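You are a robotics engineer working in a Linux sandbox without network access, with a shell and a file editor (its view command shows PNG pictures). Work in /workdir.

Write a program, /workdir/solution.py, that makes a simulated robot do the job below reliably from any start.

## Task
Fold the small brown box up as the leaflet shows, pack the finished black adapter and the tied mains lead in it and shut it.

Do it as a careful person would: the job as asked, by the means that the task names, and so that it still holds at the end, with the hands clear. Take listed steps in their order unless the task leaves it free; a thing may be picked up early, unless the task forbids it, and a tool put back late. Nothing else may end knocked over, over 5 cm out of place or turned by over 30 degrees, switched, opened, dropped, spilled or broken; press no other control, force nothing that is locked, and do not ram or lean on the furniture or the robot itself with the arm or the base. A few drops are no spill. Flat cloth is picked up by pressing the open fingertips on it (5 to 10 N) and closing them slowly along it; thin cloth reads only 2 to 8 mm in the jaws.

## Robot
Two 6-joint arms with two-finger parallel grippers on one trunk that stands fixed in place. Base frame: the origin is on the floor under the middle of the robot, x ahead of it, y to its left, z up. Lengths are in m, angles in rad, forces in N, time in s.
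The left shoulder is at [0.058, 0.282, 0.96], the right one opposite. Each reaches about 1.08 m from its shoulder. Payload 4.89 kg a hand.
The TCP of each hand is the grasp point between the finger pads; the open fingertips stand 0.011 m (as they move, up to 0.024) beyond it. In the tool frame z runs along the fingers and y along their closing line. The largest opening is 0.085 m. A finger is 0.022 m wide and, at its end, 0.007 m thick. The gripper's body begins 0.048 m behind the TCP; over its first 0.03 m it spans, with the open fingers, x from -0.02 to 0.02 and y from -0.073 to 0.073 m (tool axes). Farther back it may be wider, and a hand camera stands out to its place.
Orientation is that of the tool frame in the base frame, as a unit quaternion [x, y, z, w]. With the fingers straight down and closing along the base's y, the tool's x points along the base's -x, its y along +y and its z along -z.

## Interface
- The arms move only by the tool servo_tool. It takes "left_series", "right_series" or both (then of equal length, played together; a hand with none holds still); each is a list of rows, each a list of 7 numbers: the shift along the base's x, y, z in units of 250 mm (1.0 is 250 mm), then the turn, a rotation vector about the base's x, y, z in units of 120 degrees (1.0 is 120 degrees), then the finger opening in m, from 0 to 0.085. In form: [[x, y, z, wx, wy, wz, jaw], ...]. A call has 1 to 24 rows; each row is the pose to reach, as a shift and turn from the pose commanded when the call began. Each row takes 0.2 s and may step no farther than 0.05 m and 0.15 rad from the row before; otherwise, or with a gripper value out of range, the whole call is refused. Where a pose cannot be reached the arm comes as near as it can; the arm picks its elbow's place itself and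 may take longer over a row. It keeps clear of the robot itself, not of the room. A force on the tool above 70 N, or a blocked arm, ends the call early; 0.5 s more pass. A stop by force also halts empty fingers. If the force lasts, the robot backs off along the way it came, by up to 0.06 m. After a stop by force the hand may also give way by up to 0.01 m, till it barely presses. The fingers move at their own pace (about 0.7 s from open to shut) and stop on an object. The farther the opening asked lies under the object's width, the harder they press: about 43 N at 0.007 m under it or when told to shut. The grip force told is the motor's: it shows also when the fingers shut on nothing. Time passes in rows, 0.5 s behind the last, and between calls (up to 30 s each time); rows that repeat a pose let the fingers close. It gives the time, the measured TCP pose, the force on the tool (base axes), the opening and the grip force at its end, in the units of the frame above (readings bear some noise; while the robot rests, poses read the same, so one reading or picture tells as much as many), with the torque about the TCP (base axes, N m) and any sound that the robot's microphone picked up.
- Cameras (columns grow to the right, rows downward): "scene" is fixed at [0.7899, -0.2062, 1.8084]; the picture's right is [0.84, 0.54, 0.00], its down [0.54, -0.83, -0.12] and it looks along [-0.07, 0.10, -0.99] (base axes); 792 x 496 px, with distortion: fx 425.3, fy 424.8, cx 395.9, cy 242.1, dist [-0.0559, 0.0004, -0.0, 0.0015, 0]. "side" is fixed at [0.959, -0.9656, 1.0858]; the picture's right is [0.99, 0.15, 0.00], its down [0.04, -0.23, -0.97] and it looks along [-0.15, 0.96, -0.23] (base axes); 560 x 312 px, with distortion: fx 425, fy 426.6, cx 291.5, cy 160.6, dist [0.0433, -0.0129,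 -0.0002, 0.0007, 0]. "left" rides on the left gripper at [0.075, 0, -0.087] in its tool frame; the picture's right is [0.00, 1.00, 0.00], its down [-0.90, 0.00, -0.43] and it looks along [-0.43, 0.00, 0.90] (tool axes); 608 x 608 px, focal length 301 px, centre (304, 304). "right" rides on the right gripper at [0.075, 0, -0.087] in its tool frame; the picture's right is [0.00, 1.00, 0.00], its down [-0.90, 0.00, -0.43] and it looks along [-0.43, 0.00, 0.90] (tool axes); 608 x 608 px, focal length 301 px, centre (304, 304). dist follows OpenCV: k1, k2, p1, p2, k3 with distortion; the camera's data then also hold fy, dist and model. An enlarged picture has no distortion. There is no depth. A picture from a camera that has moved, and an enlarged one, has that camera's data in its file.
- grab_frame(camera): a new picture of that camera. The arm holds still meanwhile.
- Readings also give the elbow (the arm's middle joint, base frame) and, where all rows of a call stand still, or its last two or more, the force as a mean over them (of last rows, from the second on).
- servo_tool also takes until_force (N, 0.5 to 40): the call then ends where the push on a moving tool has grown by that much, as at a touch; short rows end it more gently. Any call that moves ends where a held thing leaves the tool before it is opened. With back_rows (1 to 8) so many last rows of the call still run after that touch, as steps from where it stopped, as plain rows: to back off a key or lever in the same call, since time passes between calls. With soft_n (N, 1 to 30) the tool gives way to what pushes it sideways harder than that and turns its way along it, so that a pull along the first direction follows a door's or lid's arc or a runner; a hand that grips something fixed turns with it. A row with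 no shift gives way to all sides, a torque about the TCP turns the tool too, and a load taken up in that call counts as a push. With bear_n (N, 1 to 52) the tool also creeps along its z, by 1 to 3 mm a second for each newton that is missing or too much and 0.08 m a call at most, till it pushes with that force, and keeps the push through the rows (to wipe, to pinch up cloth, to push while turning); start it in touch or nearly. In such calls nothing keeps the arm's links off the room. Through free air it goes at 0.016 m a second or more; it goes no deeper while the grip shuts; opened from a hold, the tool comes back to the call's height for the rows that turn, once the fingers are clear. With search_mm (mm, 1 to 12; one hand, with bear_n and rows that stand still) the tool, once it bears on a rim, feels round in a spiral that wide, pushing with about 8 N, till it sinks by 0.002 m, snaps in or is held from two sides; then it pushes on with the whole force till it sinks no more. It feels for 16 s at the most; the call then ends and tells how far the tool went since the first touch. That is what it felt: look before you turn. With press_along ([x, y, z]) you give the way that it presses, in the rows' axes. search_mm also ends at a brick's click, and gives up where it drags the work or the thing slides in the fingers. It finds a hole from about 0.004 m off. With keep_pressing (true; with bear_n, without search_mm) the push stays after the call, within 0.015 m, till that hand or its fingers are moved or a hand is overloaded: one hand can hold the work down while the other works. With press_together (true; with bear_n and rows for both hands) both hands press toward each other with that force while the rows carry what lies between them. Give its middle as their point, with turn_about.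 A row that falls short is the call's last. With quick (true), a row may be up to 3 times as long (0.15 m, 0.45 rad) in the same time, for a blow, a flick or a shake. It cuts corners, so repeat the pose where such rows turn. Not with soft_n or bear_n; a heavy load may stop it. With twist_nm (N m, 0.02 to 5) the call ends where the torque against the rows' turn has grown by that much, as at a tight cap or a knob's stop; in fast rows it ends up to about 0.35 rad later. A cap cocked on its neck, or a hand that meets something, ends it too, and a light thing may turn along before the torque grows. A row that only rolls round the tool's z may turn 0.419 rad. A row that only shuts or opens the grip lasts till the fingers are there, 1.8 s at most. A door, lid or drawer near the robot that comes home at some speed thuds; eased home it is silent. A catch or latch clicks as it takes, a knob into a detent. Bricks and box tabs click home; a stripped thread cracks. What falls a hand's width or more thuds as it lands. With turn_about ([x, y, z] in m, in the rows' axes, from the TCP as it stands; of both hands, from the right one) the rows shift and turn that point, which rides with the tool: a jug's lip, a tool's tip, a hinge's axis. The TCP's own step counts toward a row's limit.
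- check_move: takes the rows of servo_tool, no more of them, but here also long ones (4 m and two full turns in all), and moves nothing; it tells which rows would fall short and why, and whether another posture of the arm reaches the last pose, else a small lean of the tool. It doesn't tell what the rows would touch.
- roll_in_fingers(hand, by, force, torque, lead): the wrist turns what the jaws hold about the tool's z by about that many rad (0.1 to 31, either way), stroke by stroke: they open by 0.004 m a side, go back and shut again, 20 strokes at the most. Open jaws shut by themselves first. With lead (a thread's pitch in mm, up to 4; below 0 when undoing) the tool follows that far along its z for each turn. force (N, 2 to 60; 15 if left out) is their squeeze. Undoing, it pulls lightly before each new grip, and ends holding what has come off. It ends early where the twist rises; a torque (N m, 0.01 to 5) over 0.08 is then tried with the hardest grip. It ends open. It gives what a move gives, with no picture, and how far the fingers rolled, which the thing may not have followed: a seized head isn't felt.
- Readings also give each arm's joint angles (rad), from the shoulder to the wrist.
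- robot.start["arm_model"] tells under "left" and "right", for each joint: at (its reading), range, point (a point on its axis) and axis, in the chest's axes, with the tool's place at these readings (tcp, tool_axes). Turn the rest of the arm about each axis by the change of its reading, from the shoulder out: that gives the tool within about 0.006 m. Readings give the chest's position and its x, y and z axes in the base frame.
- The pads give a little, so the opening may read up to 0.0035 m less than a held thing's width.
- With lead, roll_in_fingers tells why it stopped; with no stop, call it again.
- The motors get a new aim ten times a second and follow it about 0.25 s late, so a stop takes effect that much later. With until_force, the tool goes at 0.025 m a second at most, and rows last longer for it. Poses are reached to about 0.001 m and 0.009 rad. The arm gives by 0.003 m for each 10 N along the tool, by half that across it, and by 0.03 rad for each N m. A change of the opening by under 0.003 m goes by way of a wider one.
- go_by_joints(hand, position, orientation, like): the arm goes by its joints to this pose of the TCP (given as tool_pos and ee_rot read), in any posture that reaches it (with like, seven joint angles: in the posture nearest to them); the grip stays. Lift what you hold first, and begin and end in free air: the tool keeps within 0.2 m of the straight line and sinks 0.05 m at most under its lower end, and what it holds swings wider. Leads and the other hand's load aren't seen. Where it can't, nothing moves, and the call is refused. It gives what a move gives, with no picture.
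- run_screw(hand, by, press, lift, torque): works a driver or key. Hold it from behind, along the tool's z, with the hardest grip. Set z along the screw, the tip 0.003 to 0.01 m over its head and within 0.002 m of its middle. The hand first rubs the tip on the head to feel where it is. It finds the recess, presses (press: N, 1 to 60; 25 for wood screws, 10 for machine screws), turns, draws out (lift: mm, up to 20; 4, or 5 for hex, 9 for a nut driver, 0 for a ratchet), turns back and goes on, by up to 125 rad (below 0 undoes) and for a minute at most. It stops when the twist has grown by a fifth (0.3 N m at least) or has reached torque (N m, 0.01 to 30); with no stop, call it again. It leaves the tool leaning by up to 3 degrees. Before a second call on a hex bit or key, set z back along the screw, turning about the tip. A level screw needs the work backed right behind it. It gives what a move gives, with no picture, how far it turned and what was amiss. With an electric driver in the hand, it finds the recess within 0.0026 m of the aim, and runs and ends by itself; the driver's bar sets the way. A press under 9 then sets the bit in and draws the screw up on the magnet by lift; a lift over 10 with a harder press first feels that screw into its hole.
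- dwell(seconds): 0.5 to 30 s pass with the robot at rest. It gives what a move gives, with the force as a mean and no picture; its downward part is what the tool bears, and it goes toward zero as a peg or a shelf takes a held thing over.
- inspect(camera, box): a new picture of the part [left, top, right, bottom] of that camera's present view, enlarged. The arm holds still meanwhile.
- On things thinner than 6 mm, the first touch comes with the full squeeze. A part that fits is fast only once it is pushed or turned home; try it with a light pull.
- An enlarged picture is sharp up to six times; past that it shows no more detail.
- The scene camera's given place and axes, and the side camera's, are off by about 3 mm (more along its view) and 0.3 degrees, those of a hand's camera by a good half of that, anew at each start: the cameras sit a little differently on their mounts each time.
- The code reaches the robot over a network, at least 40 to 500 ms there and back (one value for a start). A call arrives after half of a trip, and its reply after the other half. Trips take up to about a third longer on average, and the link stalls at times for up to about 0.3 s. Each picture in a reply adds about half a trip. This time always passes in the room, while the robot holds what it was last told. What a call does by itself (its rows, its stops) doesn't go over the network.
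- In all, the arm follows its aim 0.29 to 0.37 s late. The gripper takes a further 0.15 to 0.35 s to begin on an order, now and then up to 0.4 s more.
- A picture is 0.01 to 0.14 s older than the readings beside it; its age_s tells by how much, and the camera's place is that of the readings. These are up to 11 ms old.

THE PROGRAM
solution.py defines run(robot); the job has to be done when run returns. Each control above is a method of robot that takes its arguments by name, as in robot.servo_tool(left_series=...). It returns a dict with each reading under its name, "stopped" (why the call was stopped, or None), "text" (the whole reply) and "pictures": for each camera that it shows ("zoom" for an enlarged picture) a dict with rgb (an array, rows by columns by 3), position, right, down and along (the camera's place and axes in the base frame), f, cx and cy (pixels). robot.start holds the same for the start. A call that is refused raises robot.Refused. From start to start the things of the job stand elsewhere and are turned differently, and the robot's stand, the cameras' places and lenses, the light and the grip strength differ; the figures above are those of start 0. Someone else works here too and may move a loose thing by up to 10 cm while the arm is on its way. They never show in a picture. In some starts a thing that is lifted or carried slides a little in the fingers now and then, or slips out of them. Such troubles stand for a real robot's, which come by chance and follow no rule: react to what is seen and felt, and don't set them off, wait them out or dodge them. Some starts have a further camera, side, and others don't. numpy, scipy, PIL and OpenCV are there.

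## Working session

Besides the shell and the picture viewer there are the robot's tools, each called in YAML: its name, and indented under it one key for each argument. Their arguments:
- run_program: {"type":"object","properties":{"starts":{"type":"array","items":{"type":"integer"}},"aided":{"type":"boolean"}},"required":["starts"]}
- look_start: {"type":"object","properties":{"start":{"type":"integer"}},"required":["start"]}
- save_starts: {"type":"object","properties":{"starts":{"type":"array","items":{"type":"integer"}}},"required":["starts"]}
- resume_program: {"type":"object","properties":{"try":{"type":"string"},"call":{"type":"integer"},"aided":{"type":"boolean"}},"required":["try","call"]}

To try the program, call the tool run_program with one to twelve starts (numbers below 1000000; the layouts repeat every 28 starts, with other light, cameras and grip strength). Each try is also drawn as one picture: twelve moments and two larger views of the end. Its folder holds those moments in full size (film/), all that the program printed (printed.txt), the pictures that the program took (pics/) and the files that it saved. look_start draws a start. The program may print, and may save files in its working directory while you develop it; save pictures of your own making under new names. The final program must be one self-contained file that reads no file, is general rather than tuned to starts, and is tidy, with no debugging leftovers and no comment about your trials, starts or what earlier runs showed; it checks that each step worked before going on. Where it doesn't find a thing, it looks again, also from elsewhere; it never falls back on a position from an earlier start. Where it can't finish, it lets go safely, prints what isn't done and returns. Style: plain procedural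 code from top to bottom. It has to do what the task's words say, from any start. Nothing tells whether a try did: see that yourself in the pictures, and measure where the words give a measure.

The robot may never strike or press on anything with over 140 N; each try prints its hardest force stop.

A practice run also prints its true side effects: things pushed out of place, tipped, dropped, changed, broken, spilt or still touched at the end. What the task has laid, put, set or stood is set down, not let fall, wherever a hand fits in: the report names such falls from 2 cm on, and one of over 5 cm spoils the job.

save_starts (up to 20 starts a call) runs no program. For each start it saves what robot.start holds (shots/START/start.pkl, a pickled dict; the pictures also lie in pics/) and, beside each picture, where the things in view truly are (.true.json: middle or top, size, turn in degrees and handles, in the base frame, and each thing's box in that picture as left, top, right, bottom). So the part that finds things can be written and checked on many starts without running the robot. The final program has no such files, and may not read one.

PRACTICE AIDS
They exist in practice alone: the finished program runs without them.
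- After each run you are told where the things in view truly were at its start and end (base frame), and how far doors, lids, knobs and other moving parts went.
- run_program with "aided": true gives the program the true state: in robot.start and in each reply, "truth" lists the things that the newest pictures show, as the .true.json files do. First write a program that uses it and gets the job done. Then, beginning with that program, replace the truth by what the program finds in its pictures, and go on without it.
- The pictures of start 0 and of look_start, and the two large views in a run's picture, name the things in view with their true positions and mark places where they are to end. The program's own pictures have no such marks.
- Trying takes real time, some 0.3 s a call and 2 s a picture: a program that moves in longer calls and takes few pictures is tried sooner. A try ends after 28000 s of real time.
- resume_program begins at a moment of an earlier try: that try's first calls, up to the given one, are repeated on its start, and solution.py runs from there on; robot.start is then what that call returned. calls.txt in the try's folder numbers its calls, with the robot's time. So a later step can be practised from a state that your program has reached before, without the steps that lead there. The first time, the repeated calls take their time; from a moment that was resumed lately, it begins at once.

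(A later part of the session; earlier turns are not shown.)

```bash
cd /workdir && cat parts/10_geometry.py parts/20_arm.py parts/30_motion.py
```

```text
"""Fold the mailer box, pack the adapter and the mains lead in it, and shut it.

Lengths are in mm and angles in degrees, except where the robot is called.
Frames are 4 x 4 matrices; a hand's pose is a pair (frame of the TCP, jaw opening).
Box frame:   origin under the middle of the box's floor, y toward the lid, z up.
Bench frame: origin on the bench's front edge, x toward the leaflet, y to the left, z up.
"""
import re
from contextlib import suppress
from functools import partial
from itertools import product
from types import SimpleNamespace

import cv2
import numpy as np
from scipy import ndimage
from scipy.optimize import least_squares
from scipy.spatial.distance import cdist
from scipy.spatial.transform import Rotation

HANDS = ("left", "right")
OTHER = {"left": "right", "right": "left"}
LEFTWARD = {"left": 1, "right": -1}

job = SimpleNamespace()  # all that is known about the robot and the work; run() fills it


class Setback(Exception):
    """A move, a look or a step went wrong."""


class ShortOfAim(Setback):
    """An arm could not take a pose."""


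# ---------------------------------------------------------------- frames

def shift(x=0.0, y=0.0, z=0.0):
    frame = np.eye(4)
    frame[:3, 3] = x, y, z
    return frame


def turn(axis, angle):
    i, j = {"x": (1, 2), "y": (2, 0), "z": (0, 1)}[axis]
    frame = np.eye(4)
    frame[i, i], frame[j, i] = polar(1.0, angle)
    frame[j, j], frame[i, j] = frame[i, i], -frame[j, i]
    return frame


def turn_by_vector(vector):
    frame = np.eye(4)
    frame[:3, :3] = Rotation.from_rotvec(vector, degrees=True).as_matrix()
    return frame


def turn_between(first, second):
    """Rotation vector that takes the axes of the first frame to those of the second."""
    return Rotation.from_matrix(second[:3, :3] @ first[:3, :3].T).as_rotvec(degrees=True)


def polar(radius, angle):
    return radius * np.cos(np.radians(angle)), radius * np.sin(np.radians(angle))


def heading(vector):
    return np.degrees(np.arctan2(vector[1], vector[0]))


def wrap(angle, period=360.0):
    return (angle + period / 2) % period - period / 2


def placed(x, y, yaw, z=0.0):
    return shift(x, y, z) @ turn("z", yaw)


def carry(frame, points):
    return np.asarray(points, float) @ frame[:3, :3].T + frame[:3, 3]


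def within(outer, frame):
    """x, y and yaw of a frame as seen from another."""
    relative = np.linalg.inv(outer) @ frame
    return relative[0, 3], relative[1, 3], heading(relative[:, 0])


def lifted(points, z):
    points = np.asarray(points, float)
    return np.concatenate([points, np.full(points.shape[:-1] + (1,), z)], axis=-1)


def rectangle(x0, x1, y0, y1):
    return np.array([(x0, y0), (x1, y0), (x1, y1), (x0, y1)], float)


# ---------------------------------------------------------------- the box's cutting pattern

CARD = 1.5
BLANK_MIDDLE = 52.0


def cutting_pattern():
    """For each panel: the panel it hangs on, its hinge frame (x points outward), its outline."""
    panels = {
        "floor": (None, np.eye(4), rectangle(-86, 86, -62.2, 62.2)),
        "front wall": ("floor", placed(0, -62.2, -90), rectangle(-86, 86, -117.9, -62.2)),
        "wall top": ("front wall", placed(0, -117.9, -90), rectangle(-85, 85, -122.8, -117.9)),
        "inner wall": ("wall top", placed(0, -122.8, -90),
                       np.array([(-81, -178.6), (81, -178.6), (84, -122.8), (-84, -122.8)])),
        "back wall": ("floor", placed(0, 62.2, 90), rectangle(-86, 86, 62.2, 118.2)),
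        "lid": ("back wall", placed(0, 118.2, 90), rectangle(-83, 83, 118.2, 235.4)),
        "flap": ("lid", placed(0, 235.4, 90),
                 np.array([(-78.5, 235.4), (78.5, 235.4), (66.5, 284.5), (-66.5, 284.5)])),
    }
    ear = np.array([(88, 60), (141, 60), (141, 100), (131, 120), (88, 120)])
    wing = np.array([(83, 123.5), (92, 125), (102, 131.5), (113, 144), (131.5, 175),
                     (131.5, 212), (83, 230.5)])
    for side, x in (("left", -1), ("right", 1)):
        outward = 90 - 90 * x
        panels[f"{side} side"] = ("floor", placed(86 * x, 0, outward),
                                  rectangle(86 * x, 142 * x, -60, 60))
        panels[f"{side} wing"] = ("lid", placed(82.5 * x, 194, outward), wing * (x, 1))
        for end, y in (("front", -1), ("back", 1)):
            panels[f"{side} {end} ear"] = (f"{side} side", placed(86 * x, 60 * y, 90 * y),
                                           ear * (x, y))
    return panels


PANELS = cutting_pattern()


def panel_frames(angles):
    """The frames that take each panel from the flat blank to its folded place."""
    frames = {None: np.eye(4)}
    for name, (parent, hinge, _) in PANELS.items():
        axis = hinge @ shift(z=CARD / 2)
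        frames[name] = frames[parent] @ axis @ turn("y", -angles.get(name, 0)) @ np.linalg.inv(axis)
    return frames


def panel_outlines(box, angles):
    frames = panel_frames(angles)
    return [carry(box @ frames[name], lifted(PANELS[name][2], CARD / 2)) for name in PANELS]


def rim_points(spacing):
    """Points along the panels' edges in the flat blank: their panels' numbers, places and directions."""
    found = []
    for number, (_, _, outline) in enumerate(PANELS.values()):
        for start, end in zip(outline, np.roll(outline, -1, axis=0)):
            length = np.linalg.norm(end - start)
            found += [(number, start + (end - start) * distance / length, (end - start) / length)
                      for distance in np.arange(3, length - 2, spacing)]
    numbers, places, directions = map(np.array, zip(*found))
    return numbers, lifted(places, CARD / 2), lifted(directions, 0)


FINE_RIM, COARSE_RIM = rim_points(4), rim_points(25)


def folded(box, angles, numbers, points):
    """Where points of the flat blank, on the panels with these numbers, are in the folded box."""
    frames = (box @ np.array(list(panel_frames(angles).values())[1:]))[numbers]
    return np.einsum("nij,nj->ni", frames[:, :3, :3], points) + frames[:, :3, 3]


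# ---------------------------------------------------------------- hands and arms

UPPER_ARM, FOREARM, WRIST_ASIDE, WRIST_AHEAD, WRIST_TO_TCP = 425.0, 392.0, 134.0, 100.0, 242.0
HALF_FINGER = 11.0
ARM_MARGINS = np.outer([32] * 18 + [-4] * 36, (0, 0, 0, 1))  # the robot keeps wide of its upper arms
BACK_MARGINS = np.outer([10] * 40 + [-10] * 14, (0, 0, 0, 1))  # joints have corners; hands are slim
LEAFLET_LEAN, LEAFLET_WIDTH, LEAFLET_HEIGHT, WALL_DISTANCE = 20.0, 425.0, 290.0, 520.0


def tip_length(jaw):
    """How far the fingertips stand beyond the TCP; they swing forward as the jaws close."""
    return 11 + 0.93 * (np.sqrt(57.15 ** 2 - (jaw / 2 - 4.9) ** 2) - 43)


def hand_pose(frame, point, camera, lean=0.0, toward=0.0, jaw=0.0, corner=(0.0, 0.0)):
    """The pose that puts the fingertips, or a corner of them (tool x, y), on a point of a frame.

    The hand points down with its camera at the heading `camera`, and its wrist leans over by
    `lean` to the heading `toward`."""
    tilt = turn("z", toward) @ turn("y", lean) @ turn("z", camera - toward) @ turn("x", 180)
    return frame @ shift(*point) @ tilt @ shift(-corner[0], -corner[1], -tip_length(jaw)), jaw


def tip_of(pose):
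    return carry(pose[0], (0, 0, tip_length(pose[1])))


def raised(pose, height):
    return shift(z=height) @ pose[0], pose[1]


def with_jaw(pose, jaw):
    return pose[0], jaw


def beads(start, end, radius, count):
    """A limb as a row of spheres (x, y, z, radius)."""
    return lifted(start + np.outer(np.arange(count) / (count - 1), end - start), radius)


def gap_between(first, second):
    return (cdist(first[:, :3], second[:, :3]) - first[:, 3:] - second[:, 3]).min()


def arm_shape(hand, pose):
    """The arm at a pose as spheres, and how much room its own build leaves it there."""
    across, closing, along, tcp = pose[0][:3].T
    shoulder, side, up = job.shoulder[hand], -LEFTWARD[hand], np.array([0, 0, 1.0])
    wrist = tcp - WRIST_TO_TCP * along
    distance = max(np.hypot(*(wrist - shoulder)[:2]), WRIST_ASIDE)
    pan = heading(wrist - shoulder) - side * np.degrees(np.arcsin(WRIST_ASIDE / distance))
    ahead, inward = lifted([polar(1, pan), polar(side, pan + 90)], 0)
    pivot = (along @ ahead) * up - along[2] * ahead
    pivot /= np.linalg.norm(pivot)
    forearm_end = wrist - WRIST_AHEAD * pivot - WRIST_ASIDE * inward
    span = np.array([ahead, up]) @ (forearm_end - shoulder)
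    length = np.linalg.norm(span)
    cosine = (UPPER_ARM ** 2 + length ** 2 - FOREARM ** 2) / (2 * UPPER_ARM * length)
    out, high = polar(UPPER_ARM, heading(span) + np.degrees(np.arccos(np.clip(cosine, -1, 1))))
    elbow = shoulder + out * ahead + high * up
    near = np.vstack([beads(shoulder - 160 * up, shoulder + 20 * up, 65, 4),
                      beads(shoulder + 40 * inward, shoulder + 158 * inward, 60, 4),
                      beads(shoulder + 138 * inward, elbow + 138 * inward, 50, 10)])
    middle = np.vstack([beads(elbow + 27 * inward, elbow + 147 * inward, 58, 4),
                        beads(elbow + 7 * inward, forearm_end + 7 * inward, 42, 10)])
    knuckle, finger = (40 + pose[1] / 8) * closing, pose[1] / 2 * closing
    far = np.vstack([beads(forearm_end - 13 * inward, forearm_end + 134 * inward, 42, 5),
                     beads(wrist - 70 * pivot, wrist + 10 * pivot, 42, 3),
                     beads(wrist - 20 * along, wrist + 155 * along, 42, 6),
                     beads(tcp - 110 * along + 45 * across, tcp - 92 * along + 78 * across, 22, 2),
                     beads(tcp - 65 * along + knuckle, tcp + finger, 20, 3),
                     beads(tcp - 65 * along - knuckle, tcp - finger, 20, 3)])
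    roll = np.degrees(np.arccos(np.clip(-across @ pivot, -1, 1)))
    room = min(UPPER_ARM + FOREARM - 8 - length, length - 130, 3 * (172 - roll),
               gap_between(near, far) - 22)
    return np.vstack([near, middle, far]), room


def room_at_back(spheres):
    """How far an arm stays from the leaflet and from the wall behind it."""
    x, y, z = carry(np.linalg.inv(job.leaflet), spheres[:, :3]).T
    cosine, sine = polar(1, LEAFLET_LEAN)
    off = [np.maximum(z * sine - x * cosine, 0), np.maximum(abs(y) - LEAFLET_WIDTH / 2, 0),
           np.maximum(z - LEAFLET_HEIGHT, 0)]
    to_wall = WALL_DISTANCE - carry(np.linalg.inv(job.bench), spheres[:, :3])[:, 0]
    return (np.minimum(np.linalg.norm(off, axis=0), to_wall) - spheres[:, 3]).min()


def room_for(hand, poses, other_pose=None):
    """The least room that an arm has over some poses; below zero it can't take them."""
    rooms = []
    other = arm_shape(OTHER[hand], other_pose)[0] + ARM_MARGINS if other_pose else None
    for pose in poses:
        spheres, room = arm_shape(hand, pose)
        rooms += [room, room_at_back(spheres + BACK_MARGINS)]
        if other_pose:
            rooms.append(gap_between(spheres + ARM_MARGINS, other))
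    return min(rooms)


def first_with_room(choices, room_of, wanted):
    """The first of some choices that has the room wanted, else the roomiest; and its room."""
    best = (None, -np.inf)
    for choice in choices:
        room = room_of(choice)
        if room >= wanted:
            return choice, room
        if room > best[1]:
            best = choice, room
    return best


# ---------------------------------------------------------------- moving

ROW_STEP, ROW_TURN, ROWS_A_CALL = 42.0, 8.3, 24


def measured_pose(hand):
    frame = shift(*np.multiply(job.reading[f"{hand}_tool_pos"], 1000))
    frame[:3, :3] = Rotation.from_quat(job.reading[f"{hand}_ee_rot"]).as_matrix()
    return frame, float(np.clip(job.reading[f"{hand}_gripper_width"] * 1000, 0, 85))


def force_on(hand):
    return np.array(job.reading[f"{hand}_contact_force"])


def between(first, second, share):
    frame = turn_by_vector(share * turn_between(first, second)) @ first
    frame[:3, 3] = first[:3, 3] + share * (second[:3, 3] - first[:3, 3])
    return frame


def cut_into_rows(paths, step):
    """Rows {hand: pose} that take the hands through their paths, pose by pose together."""
    rows, last = [], {hand: job.aim[hand] for hand in paths}
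    for index in range(max(map(len, paths.values()))):
        goal = {hand: path[min(index, len(path) - 1)] for hand, path in paths.items()}
        count = 1 + int(max(max(np.linalg.norm((goal[hand][0] - last[hand][0])[:3, 3]) / step,
                                np.linalg.norm(turn_between(last[hand][0], goal[hand][0])) / ROW_TURN)
                            for hand in paths))
        rows += [{hand: (between(last[hand][0], goal[hand][0], (part + 1) / count), goal[hand][1])
                  for hand in paths} for part in range(count)]
        last = goal
    return rows


def servo_row(origin, pose):
    return [*((pose[0] - origin[0])[:3, 3] / 250).tolist(),
            *(turn_between(origin[0], pose[0]) / 120).tolist(), float(pose[1]) / 1000]


def follow(paths, step=ROW_STEP, rest=0, **options):
    """Take one or both hands through lists of poses; tells whether an awaited touch ended the move.

    Card that leaves the jaws is no reason to stop; a thing that is being carried is."""
    rows = cut_into_rows(paths, step)
    rows += rows[-1:] * rest
    while rows:
        batch = rows[:ROWS_A_CALL]
        series = {f"{hand}_series": [servo_row(job.aim[hand], row[hand]) for row in batch] for hand in paths}
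        job.reading = job.robot.servo_tool(**series, **options)
        job.clicked |= "click" in job.reading["text"]
        stopped = job.reading["stopped"]
        fell_short = re.search(r"out of reach.*", job.reading["text"])
        number = re.search(r"row (\d+)", stopped or (fell_short[0] if fell_short else ""))
        done = min(int(number[1]), len(batch)) if number else len(batch)
        job.aim.update(batch[done - 1])
        astray = max(map(miss_of, paths)) > 20
        if stopped or fell_short or astray:
            for hand in paths:
                take_aim(hand)
        if stopped and "as much as was asked" in stopped:
            return True
        if stopped and (job.load or "left the tool" not in stopped):
            raise Setback(stopped)
        if astray and not stopped:
            raise ShortOfAim("an arm fell short of its aim")
        rows = rows[max(done - 1, 1) if stopped else done:]
    return False


def move(hand, *poses, **options):
    return follow({hand: poses}, **options)


def wait(seconds):
    job.reading = job.robot.dwell(seconds=seconds)


def miss_of(hand):
    """How far a hand is from where it was sent; a degree counts as a millimetre."""
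    frame, aim = measured_pose(hand)[0], job.aim[hand][0]
    return np.linalg.norm([(frame - aim)[:3, 3], turn_between(frame, aim)])


def take_aim(hand, trust=1.0):
    """Reckon the next moves from where the hand is, more than from where it was sent."""
    job.aim[hand] = between(job.aim[hand][0], measured_pose(hand)[0], trust), job.aim[hand][1]


def lower_until_touch(hand, pose, force, beyond):
    """Lower a hand to a pose and so far beyond it; gives how far above the pose it came to rest."""
    move(hand, raised(pose, -beyond), until_force=force, step=4)
    return measured_pose(hand)[0][2, 3] - pose[0][2, 3]


def set_jaw(hand, jaw):
    move(hand, with_jaw(job.aim[hand], jaw), rest=3)


def lean_and_roll(hand, pose):
    """A pose's lean as a rotation vector, and its camera's heading on the wrist's own range."""
    along = pose[0][:3, 2]
    lean = np.array([*polar(np.degrees(np.arccos(np.clip(-along[2], -1, 1))), heading(-along) + 90), 0])
    camera = heading((turn_by_vector(-lean) @ pose[0])[:, 0])
    wrist = carry(pose[0], (0, 0, -WRIST_TO_TCP))
    homeward = 180 + heading(wrist - job.shoulder[hand])
    homeward += LEFTWARD[hand] * heading((np.hypot(*(wrist - job.shoulder[hand])[:2]), WRIST_ASIDE))
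    return np.r_[lean, homeward + wrap(camera - homeward)]


def box_shape(box):
    return lifted(folded(box, job.angles, *COARSE_RIM[:2]), 0)


def thing_shape(name, frame):
    thing = THINGS[name]
    ends = [(end - np.sign(end) * thing.width / 3, 0, thing.height - thing.width / 2) for end in thing.ends]
    return beads(*carry(frame, ends), thing.width / 2 + 3, 6)


def over(spheres, pose):
    """A pose, raised as far as a hand and its load need to pass over what lies near it."""
    tip = tip_of(pose)
    near = spheres[np.linalg.norm(spheres[:, :2] - tip[:2], axis=1) < 115 + spheres[:, 3]]
    top = (near[:, 2] + near[:, 3]).max(initial=job.bench[2, 3])
    return raised(pose, max(top + (48 if job.load else 30) - tip[2], 0))


def routes(goals, bow, work):
    """For each hand the poses on a bowed line to its goal, all of them over the work."""
    ends = {hand: [np.r_[tip_of(pose), lean_and_roll(hand, pose)] for pose in (job.aim[hand], goal)]
            for hand, goal in goals.items()}
    count = 1 + int(max(max((np.linalg.norm((end - start)[:3]) + 2 * np.linalg.norm(bow)) / (ROW_STEP - 3),
                            np.linalg.norm((end - start)[3:]) / (ROW_TURN - 0.5))
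                        for start, end in ends.values()))
    paths = {hand: [over(work, job.aim[hand])] for hand in goals}
    for share, (hand, (start, end)) in product(np.arange(1, count + 1) / count, ends.items()):
        state = start + share * (end - start)
        aside = np.sin(np.pi * share) * job.bench[:3, :3] @ np.multiply(bow, (1, LEFTWARD[hand], 1))
        frame = shift(*state[:3] + aside) @ turn_by_vector(state[3:6])
        paths[hand].append(over(work, hand_pose(frame, (0, 0, 0), state[6], jaw=goals[hand][1])))
    return paths


def room_on_the_way(paths):
    """The least room that the arms, and a thing that is carried, have along some paths."""
    rooms = []
    for poses in zip(*paths.values()):
        both = {**job.aim, **dict(zip(paths, poses))}
        for hand, pose in zip(paths, poses):
            rooms.append(room_for(hand, [pose], both[OTHER[hand]]))
            if job.load:
                rooms.append(room_at_back(beads(*carry(pose[0], [(-50, 0, 15), (50, 0, 15)]), 25, 2)))
    return min(rooms)


def travel(goals):
    """Take the hands round each other and the leaflet to their goals, or to above low ones."""
    work = np.vstack([box_shape(job.box)]
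                     + [thing_shape(name, frame) for name, frame in job.things.items() if name != job.load])
    bows = [(0, 0, 0), (0, 0, 80)] + [(*polar(size, angle), 0) for size in (70, 150) for angle in range(0, 360, 45)]
    choices = [routes(goals, bow, work) for bow in bows]
    if job.load:
        choices.sort(key=lambda paths: max(tip_of(pose)[2] for path in paths.values() for pose in path) // 25)
    at_ends = room_on_the_way({hand: [path[0], path[-1]] for hand, path in choices[0].items()})
    follow(first_with_room(choices, room_on_the_way, min(15, at_ends - 5))[0], rest=1)
    for hand in goals:
        take_aim(hand, 0.4 if miss_of(hand) < 3 else 1)
```

```bash
cd /workdir && cat parts/40_vision.py parts/50_survey.py
```

```text
# ---------------------------------------------------------------- pictures

USUAL_BENCH_HEIGHT = 740.0  # only where the search begins; the height is then measured
BENCH_LENGTH = 916.0
ROWS_ABOVE_FINGERS = 325
BETWEEN_OPEN_FINGERS = np.s_[ROWS_ABOVE_FINGERS:440, 210:398]
CAMERA_MOUNT = shift(75, 0, -87) @ turn("y", -25.5) @ turn("z", 90)
BALL = np.array([(*polar(np.cos(rise), angle), np.sin(rise))
                 for rise in (-1.2, -0.6, 0, 0.6, 1.2) for angle in range(0, 360, 30)])


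def make_view(camera, picture):
    """A picture with its camera's frame, its brown parts, and the parts that no arm hides."""
    frame = np.eye(4)
    frame[:3] = np.array([picture["right"], picture["down"], picture["along"],
                          np.multiply(picture["position"], 1000)]).T
    if camera in HANDS:
        frame = measured_pose(camera)[0] @ CAMERA_MOUNT
    rgb = picture["rgb"].astype(np.float32)
    red, green, blue = np.moveaxis(cv2.GaussianBlur(rgb, (0, 0), 0.7), 2, 0)
    view = SimpleNamespace(
        camera=camera, frame=frame, rgb=rgb, warmth=red - blue, tint=(red - blue) / (red + blue + 20),
        focal=np.array([picture["f"], picture.get("fy", picture["f"])]),
        centre=np.array([picture["cx"], picture["cy"]]) - 0.5,
        distortion=picture.get("dist", np.zeros(5)), free=np.ones(rgb.shape[:2], np.uint8))
    view.brown = ((view.tint > 0.085) & (red > green)).astype(np.uint8)
    for hand in HANDS:
        if hand == camera:
            view.free[ROWS_ABOVE_FINGERS:] = 0
            view.free[BETWEEN_OPEN_FINGERS] = measured_pose(hand)[1] > 80
            continue
        for sphere in arm_shape(hand, measured_pose(hand))[0]:
            shell = sphere[:3] + (sphere[3] + 6) * BALL
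            if carry(np.linalg.inv(frame), shell)[:, 2].min() > 20:
                paint(view.free, cv2.convexHull(project(view, shell).astype(np.float32))[:, 0], 0)
    return view


def look(camera):
    return make_view(camera, job.robot.grab_frame(camera=camera)["pictures"][camera])


def project(view, points):
    local = carry(np.linalg.inv(view.frame @ job.mount_error[view.camera]), points)
    x, y = np.moveaxis(local[..., :2] / np.maximum(local[..., 2:], 1), -1, 0)
    k1, k2, p1, p2, _ = view.distortion
    square = np.minimum(x * x + y * y, 2)
    gain = 1 + k1 * square + k2 * square ** 2
    bent = np.stack([x * gain + 2 * p1 * x * y + p2 * (square + 2 * x * x),
                     y * gain + 2 * p2 * x * y + p1 * (square + 2 * y * y)], axis=-1)
    return bent * view.focal + view.centre


def paint(image, polygon, value):
    cv2.fillPoly(image, [np.round(polygon.clip(-9999, 9999) * 16).astype(np.int32)], value, shift=4)


def sample(image, pixels):
    return cv2.remap(image.astype(np.float32), pixels.astype(np.float32), None, cv2.INTER_LINEAR)


def grid(x0, x1, y0, y1, cell):
    """Points of a frame's plane; rows run along y, columns along x."""
    return lifted(np.dstack(np.meshgrid(np.arange(x0, x1, cell), np.arange(y0, y1, cell))), 0)


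def from_above(views, images, points):
    """The mean of what the views show at some points, and whether any of them shows each."""
    total = weight = 0
    for view, image in zip(views, images):
        pixels = project(view, points)
        shown = sample(view.free, pixels) > 0.99
        total, weight = total + sample(image, pixels) * shown, weight + shown
    return (total / np.maximum(weight, 1)).astype(np.float32), weight > 0


def best_match(image, points, patches, yaws):
    """Where the edges of some (polygon, shade) patches fit a top view best: the score, the frame."""
    cell, fine = points[0, 1, 0] - points[0, 0, 0], 6
    half = int(max(np.linalg.norm(polygon, axis=1).max() for polygon, _ in patches) / cell) + 4
    slopes = np.array(np.gradient(cv2.GaussianBlur(image, (0, 0), 1)))
    slopes /= np.hypot(ndimage.maximum_filter(np.hypot(*slopes), 3), 0.08)
    best = (-1.0, None)
    for yaw in yaws:
        pattern = np.zeros((2 * half * fine + 1,) * 2, np.float32)
        for polygon, shade in patches:
            paint(pattern, (polygon @ turn("z", -yaw)[:2, :2] / cell + half) * fine, shade)
        edges = np.array(np.gradient(cv2.GaussianBlur(pattern, (0, 0), 0.6 * fine)[::fine, ::fine]))
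        score = sum(cv2.filter2D(slope, -1, edge, borderType=cv2.BORDER_CONSTANT)
                    for slope, edge in zip(slopes, edges)) / np.hypot(*edges).sum()
        if score.max() > best[0]:
            best = score.max(), shift(*points.reshape(-1, 3)[score.argmax()]) @ turn("z", yaw)
    return best


# ---------------------------------------------------------------- finding the box

def search_blank(views):
    """The rough frame of the flat blank, wherever it lies around the robot."""
    plane, points = shift(z=USUAL_BENCH_HEIGHT), grid(-200, 1500, -1300, 1300, 6)
    brown, shown = from_above(views, [view.brown for view in views], carry(plane, points))
    brown[~shown] = 0.3
    footprint = [(outline * 0.985, 1) for _, _, outline in PANELS.values()]
    return plane @ best_match(brown, points, footprint, range(0, 360, 4))[1]


def silhouette(view, box, angles):
    mask = np.zeros(view.free.shape, np.uint8)
    for outline in panel_outlines(box, angles):
        paint(mask, project(view, outline), 1)
    return mask


def match_edges(view, box, angles, reach):
    """Pair points on the box's expected outline with the card's edges in a picture."""
    numbers, points, directions = FINE_RIM

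    def shown(flat_points):
        return project(view, folded(box, angles, numbers, flat_points))

    pixels = shown(points)
    normals = (shown(points + directions) - pixels)[:, ::-1] * (1, -1)
    normals /= np.linalg.norm(normals, axis=1, keepdims=True) + 1e-9
    probes = pixels[:, None] + normals[:, None] * np.array([-5, -2.5, 2.5, 5])[:, None]
    outward = sample(silhouette(view, box, angles), probes) @ (0.5, 0.5, -0.5, -0.5)
    sought = (abs(outward) > 0.95) & (sample(view.free, probes).min(axis=1) > 0.99)
    normals *= np.sign(outward)[:, None]
    outer_face = np.sign(((shown(points + (0, 0, 1)) - pixels) * normals).sum(axis=1))
    points = points + np.outer(outer_face, (0, 0, CARD / 2))
    pixels = shown(points)
    steps = np.arange(-reach - 2, reach + 2.01, 0.25)
    rays = pixels[:, None] + normals[:, None] * steps[:, None]
    fall = -ndimage.gaussian_filter1d(sample(view.warmth, rays), 3, order=1, mode="nearest") * 4
    fall *= sample(view.brown, rays + 3 * normals[:, None]) < 0.5
    offsets = steps[fall.argmax(axis=1)]
    found = sought & (fall.max(axis=1) > 4) & (abs(offsets) <= reach)
    return SimpleNamespace(view=view, sought=sought.sum(), numbers=numbers[found], points=points[found],
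                           normals=normals[found], pixels=(pixels + normals * offsets[:, None])[found])


def fit_box(views, box, angles, free_height=False, calibrate=False):
    """Refine the box's frame and its folds' angles on its outline, with the cameras' mounts if asked.

    Gives the share of the outline that agrees, the frame and the angles."""
    cameras = sorted({view.camera for view in views}) if calibrate else []

    def changed(values):
        place, bends, errors = np.split(values, (4, 4 + len(angles)))
        for camera, error in zip(cameras, errors.reshape(-1, 6)):
            error = error * (1 if camera in HANDS else 2)
            job.mount_error[camera] = shift(*error[:3] * 1.7) @ turn_by_vector(error[3:] * 0.17)
        return (box @ placed(*place[:3], place[3] * free_height),
                {name: angle + 2 * bend for (name, angle), bend in zip(angles.items(), bends)})

    def misses(values):
        state = changed(values)
        return np.concatenate([((project(match.view, folded(*state, match.numbers, match.points))
                                 - match.pixels) * match.normals).sum(axis=1) for match in matches])

    def costs(values):
        miss = misses(values)
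        return np.r_[miss / (1 + (4 * miss / reach) ** 2) ** 0.4, values[:4] / 100, values[4:]]

    values = np.zeros(4 + len(angles) + 6 * len(cameras))
    for reach in (10, 5, 2.5):
        matches = [match_edges(view, *changed(values), reach) for view in views]
        values = least_squares(costs, values, max_nfev=15, xtol=1e-3).x
    return (abs(misses(values)) < 1.5).sum() / max(sum(match.sought for match in matches), 60), *changed(values)


def misfit(views, box, angles):
    """In how many pixels the box's silhouette and the brown of the views differ."""
    return sum(np.count_nonzero((silhouette(view, box, angles) ^ view.brown) & view.free) for view in views)


def estimate_fold(views, box, angles, panel):
    """The angle of one fold that fits the views best; in doubt, the one expected."""
    expected = angles.get(panel, 0)
    return min([expected, *range(-60 if panel.endswith("ear") else 0, 121, 6)],
               key=lambda angle: misfit(views, box, {**angles, panel: angle}) + 4 * abs(angle - expected))


def search_moved_box(views, box, angles):
    """The rough frame of a box that has been moved, by ever finer trials around the best one so far."""
    for size in (100, 50, 50, 25, 25, 12, 12, 6, 3):
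        box = min((box @ placed(*np.multiply(trial, (size, size, size / 3))) for trial in product((0, -1, 1), repeat=3)),
                  key=lambda frame: misfit(views, frame, angles))
    return box


# ---------------------------------------------------------------- finding the bench and the leaflet

def strongest_line(points, weights, headings, lowest, highest):
    """The line that gathers the most weight: its length, its normal's heading, its distance."""
    lines = []
    for angle in headings:
        sums, edges = np.histogram(points @ polar(1, angle), np.arange(lowest, highest, 2.0), weights=weights)
        sums = ndimage.gaussian_filter1d(sums, 1.2)
        lines.append((sums.max(), angle, edges[sums.argmax()] + 1))
    return max(lines)


def find_bench(views):
    """Find the bench by its thin brown rim, and the foot of the leaflet on it."""
    middle = shift(*carry(job.box, (0, BLANK_MIDDLE, 0)))
    plane = grid(-750, 750, -750, 750, 2.5)
    light, shown = from_above(views, [view.rgb.min(axis=2) for view in views], carry(middle, plane))
    tint, _ = from_above(views, [view.tint for view in views], carry(middle, plane))
    blank = np.zeros(shown.shape, np.uint8)
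    for outline in panel_outlines(np.linalg.inv(middle) @ job.box, {}):
        paint(blank, (outline[:, :2] + 750) / 2.5, 1)
    usable = ndimage.binary_erosion(shown & (blank == 0), iterations=3)

    rim = np.minimum(cv2.morphologyEx(tint, cv2.MORPH_TOPHAT, np.ones((7, 7))) * 10, 1) * usable
    spots, weights = plane[rim > 0.3][:, :2], rim[rim > 0.3]
    length, yaw, front = strongest_line(spots, weights, np.arange(-75, 75, 0.25), -270, -20)
    job.bench = middle @ turn("z", yaw) @ shift(front)
    inside = abs(spots @ polar(1, yaw) - front - 250) < 230
    ends = [strongest_line(spots[inside], weights[inside], [yaw + 90], *span)
            for span in ((-720, -260), (260, 720))]
    clearer_end = max(ends)[2]
    job.bench = job.bench @ shift(y=clearer_end - np.sign(clearer_end) * BENCH_LENGTH / 2)

    rise = np.dstack(np.gradient(cv2.GaussianBlur(light, (0, 0), 1))[::-1]) @ polar(1, yaw) * usable
    spots = carry(np.linalg.inv(job.bench) @ middle, plane[rise > 10])[:, :2]
    width, yaw, depth = strongest_line(spots, rise[rise > 10] / 20, np.arange(-15, 15, 0.5), 300, 440)
    along = spots[abs(spots @ polar(1, yaw) - depth) < 3] @ polar(1, yaw + 90)
    centres = np.arange(-250, 250, 5)
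    counts = (abs(along - centres[:, None]) < LEAFLET_WIDTH / 2).sum(axis=1)
    job.leaflet = job.bench @ turn("z", yaw) @ shift(depth, centres[counts >= counts.max() - 2].mean())
    return min(length / 2, max(ends)[0], width) > 25


# ---------------------------------------------------------------- finding the adapter and the lead

# A thing's frame has its origin under the place where it is gripped, and x along its length.
# Its lane is the span of y in the box in which its middle is to end.
# Its marks are the light and dark patches that it shows from above, at the height marks_at.
THINGS = {
    "adapter": SimpleNamespace(
        ends=(-71, 52), width=58, height=47, grip_width=58, grip_height=14, lane=(-25, -8), marks_at=38.5,
        marks=[(rectangle(-52, 52, -28, 28), -0.12), (rectangle(-41, 33, -26, -7), -0.25),
               (np.array([(-8, -27), (2.5, -27), (-0.9, 28), (-4.7, 28)]), 0.25),
               (rectangle(4.5, 43, -2, 26), 0.8)]),
    "lead": SimpleNamespace(
        ends=(-68, 54), width=28, height=30, grip_width=22, grip_height=7, lane=(24, 50), marks_at=20,
        marks=[(rectangle(-52, -18, -14, 14), -0.8), (rectangle(-18, 41, -11, 11), -0.8),
               (rectangle(41, 54, -7, 7), -0.8), (rectangle(2, 6, -11, 11), 1.2)]),
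}


def search_thing(name, view, points, yaws):
    """How well a thing's marks are seen among some points of the bench, and its frame."""
    thing = THINGS[name]
    places = carry(job.bench, points + (0, 0, thing.marks_at))
    light, shown = from_above([view], [cv2.GaussianBlur(view.rgb.mean(axis=2), (0, 0), 0.6)], places)
    depth, aside, _ = np.moveaxis(carry(np.linalg.inv(job.leaflet), places), 2, 0)
    shown &= (points[..., 0] > 0) & ((depth < -12) | (abs(aside) > LEAFLET_WIDTH / 2 + 15))
    if name == "lead" and "adapter" in job.things:
        along, across, _ = np.moveaxis(carry(np.linalg.inv(job.things["adapter"]), places), 2, 0)
        shown &= (abs(along) > 60) | (abs(across) > 36)
    if not shown.any():
        return 0.0, None
    shade = np.log((light + 5) / (np.median(light[shown]) + 5)).clip(-1.2, 1.2) * shown
    score, frame = best_match(shade, points, thing.marks, yaws)
    return score, job.bench @ frame


# ---------------------------------------------------------------- looking the bench over

# Places to look from: depth on the bench, distance from its middle, roll away from the robot.
LOOKOUTS = [(225, 220, 0), (290, 330, 0), (160, 130, 0), (160, 350, 0), (290, 130, 0)]
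CALIBRATION_LOOKOUTS = [(200, 150, 100), (225, 150, -45), LOOKOUTS[0]]
LOOKOUT_HEIGHT = 330.0


def lookout_pose(hand, depth, aside, roll, height=LOOKOUT_HEIGHT):
    """A hand's pose at a lookout, or as near to it as the arm has room for."""
    side = LEFTWARD[hand]
    offsets = sorted(product((0, -30, 30, -60, 60, -90), (0, -40, 40, -80, -120, -170, -220)), key=np.linalg.norm)
    poses = (hand_pose(job.bench, (depth + deeper, side * max(aside + wider, 110), height), 180 - side * roll, jaw=85)
             for deeper, wider in offsets)
    return first_with_room(poses, lambda pose: room_for(hand, [pose]), 20)[0]


def look_from(*lookout):
    with suppress(ShortOfAim):
        travel({hand: lookout_pose(hand, *lookout) for hand in HANDS})
    return [look(hand) for hand in HANDS]


def resting_pose(hand, other_poses):
    """A pose for an idle hand that leaves the other arm room."""
    poses = (lookout_pose(hand, depth, aside, 0) for aside in (220, 330, 450) for depth in (225, 130, 310))
    return first_with_room(poses, lambda pose: room_for(OTHER[hand], other_poses, pose),
                           min(30, room_for(OTHER[hand], other_poses)))[0]


def locate_box(views, panels=()):
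    """Measure the box's place and its folds, the panels named being in doubt; tells whether it was seen."""
    agreement, box, _ = fit_box(views, job.box, job.angles)
    if agreement < 0.7:
        found = search_moved_box(views, job.box, job.angles)
        box = max((agreement, box), fit_box(views, found, job.angles), key=lambda fit: fit[0])[1]
    angles = dict(job.angles)
    for panel in panels:
        angles[panel] = estimate_fold(views, box, angles, panel)
    agreement, box, angles = fit_box(views, box, angles)
    if agreement > 0.65:
        job.box, job.angles = box, angles
    return agreement > 0.65


def is_over_floor(frame):
    x, y, _ = within(job.box, frame)
    return abs(x) < 86 and abs(y) < 62


def sight_thing(name, views, near=None, span=100, cell=2.5, twist=180):
    """The best sighting (score, frame) of a thing: within a span and a twist of a frame, or anywhere."""
    points, yaw = grid(-40, 500, -580, 560, cell), 0
    if near is not None:
        x, y, yaw = within(job.bench, near)
        points = grid(x - span, x + span, y - span, y + span, cell)
    yaws = yaw + np.arange(-twist, twist, 2 * cell)
    return max((search_thing(name, view, points, yaws) for view in views), key=lambda sighting: sighting[0])


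def grip_pose(name, frame, camera):
    return hand_pose(frame, (0, 0, THINGS[name].grip_height), camera, jaw=THINGS[name].grip_width)


def hands_by_nearness(frame):
    return HANDS if within(job.bench, frame)[1] > 0 else HANDS[::-1]


def look_closely(name, hand, frame):
    """Look for a thing under a hand that hovers over it; tells whether it is there."""
    score, frame = sight_thing(name, [look(hand)], frame, 160, 1.5, 60 if is_over_floor(frame) else 180)
    if score > 0.39:
        job.things[name] = frame
    return score > 0.39


def hover_pose(grip):
    return with_jaw(raised(grip, 100), 85)


def hover_and_look(name, frame):
    """Bring a hand over the place where a thing should be, and look; tells whether it is there."""
    hovers = [(hand, hover_pose(grip_pose(name, frame, camera)))
              for hand in hands_by_nearness(frame) for camera in (0, 180, 90, 270)]
    (hand, hover), room = first_with_room(hovers, lambda choice: room_for(choice[0], choice[1:]), 15)
    if room < 0:
        return False
    with suppress(ShortOfAim):
        travel({hand: hover, OTHER[hand]: resting_pose(OTHER[hand], [hover])})
    return look_closely(name, hand, frame)


def locate_thing(name, views):
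    """Find a loose thing where it last was, else anywhere; a doubtful sighting gets a close look."""
    last = job.things.pop(name, None)
    if last is not None:
        score, frame = sight_thing(name, views, last)
        if score > 0.33 and np.linalg.norm((frame - last)[:2, 3]) < 22:
            job.things[name] = last
            return True
    score, frame = sight_thing(name, views)
    if score > 0.5:
        job.things[name] = frame
    elif score > 0.33:
        hover_and_look(name, frame)
    return name in job.things


def survey(panels=(), things=THINGS):
    """Find the box and the loose things, from one lookout after another."""
    box_seen, missing = False, [name for name in things if name not in job.packed]
    for number, lookout in enumerate(LOOKOUTS):
        views = look_from(*lookout)
        box_seen = box_seen or locate_box(views, panels)
        if number and missing:
            views.append(look("scene"))
        missing = [name for name in missing if not locate_thing(name, views)]
        if box_seen and not missing:
            return
    if not box_seen:
        raise Setback("the box was not found")


def find_workplace():
    """Find the blank, the bench and the leaflet; where the arms hide them, move the arms and look again."""
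    for inward, sideways in ((0, 0), (100, 120), (0, -200)):
        if inward or sideways:
            follow({hand: [(shift(-inward, LEFTWARD[hand] * sideways, 60) @ job.aim[hand][0], 85)] for hand in HANDS})
        views = [look(camera) for camera in ("scene", *HANDS)]
        agreement, job.box, _ = fit_box(views, search_blank(views), {}, free_height=True, calibrate=True)
        if agreement > 0.7 and find_bench(views[:1]):
            return
    raise Setback("the blank and the bench were not found")


def feel_bench_height():
    """Touch the middle of the blank, and correct the heights that the pictures gave."""
    poses = [(hand, hand_pose(job.box, (0, BLANK_MIDDLE, CARD), job.near)) for hand in HANDS]
    hand, pose = max(poses, key=lambda choice: room_for(choice[0], choice[1:]))
    travel({hand: pose, OTHER[hand]: resting_pose(OTHER[hand], [pose])})
    error = lower_until_touch(hand, pose, 4, 15)
    if abs(error) > 12:
        raise Setback("the blank was not felt where it was seen")
    job.box, job.bench, job.leaflet = (shift(z=error) @ frame for frame in (job.box, job.bench, job.leaflet))


def calibrate_hand_cameras():
    """Find how the cameras sit on the hands, from views of the flat blank at several rolls."""
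    for _ in range(3):
        views = [view for lookout in CALIBRATION_LOOKOUTS for view in look_from(*lookout)]
        locate_box(views[-2:])
        agreement, box, _ = fit_box(views, job.box, {}, calibrate=True)
        if agreement > 0.8:
            job.box = box
            return
    raise Setback("the views of the blank don't agree")
```

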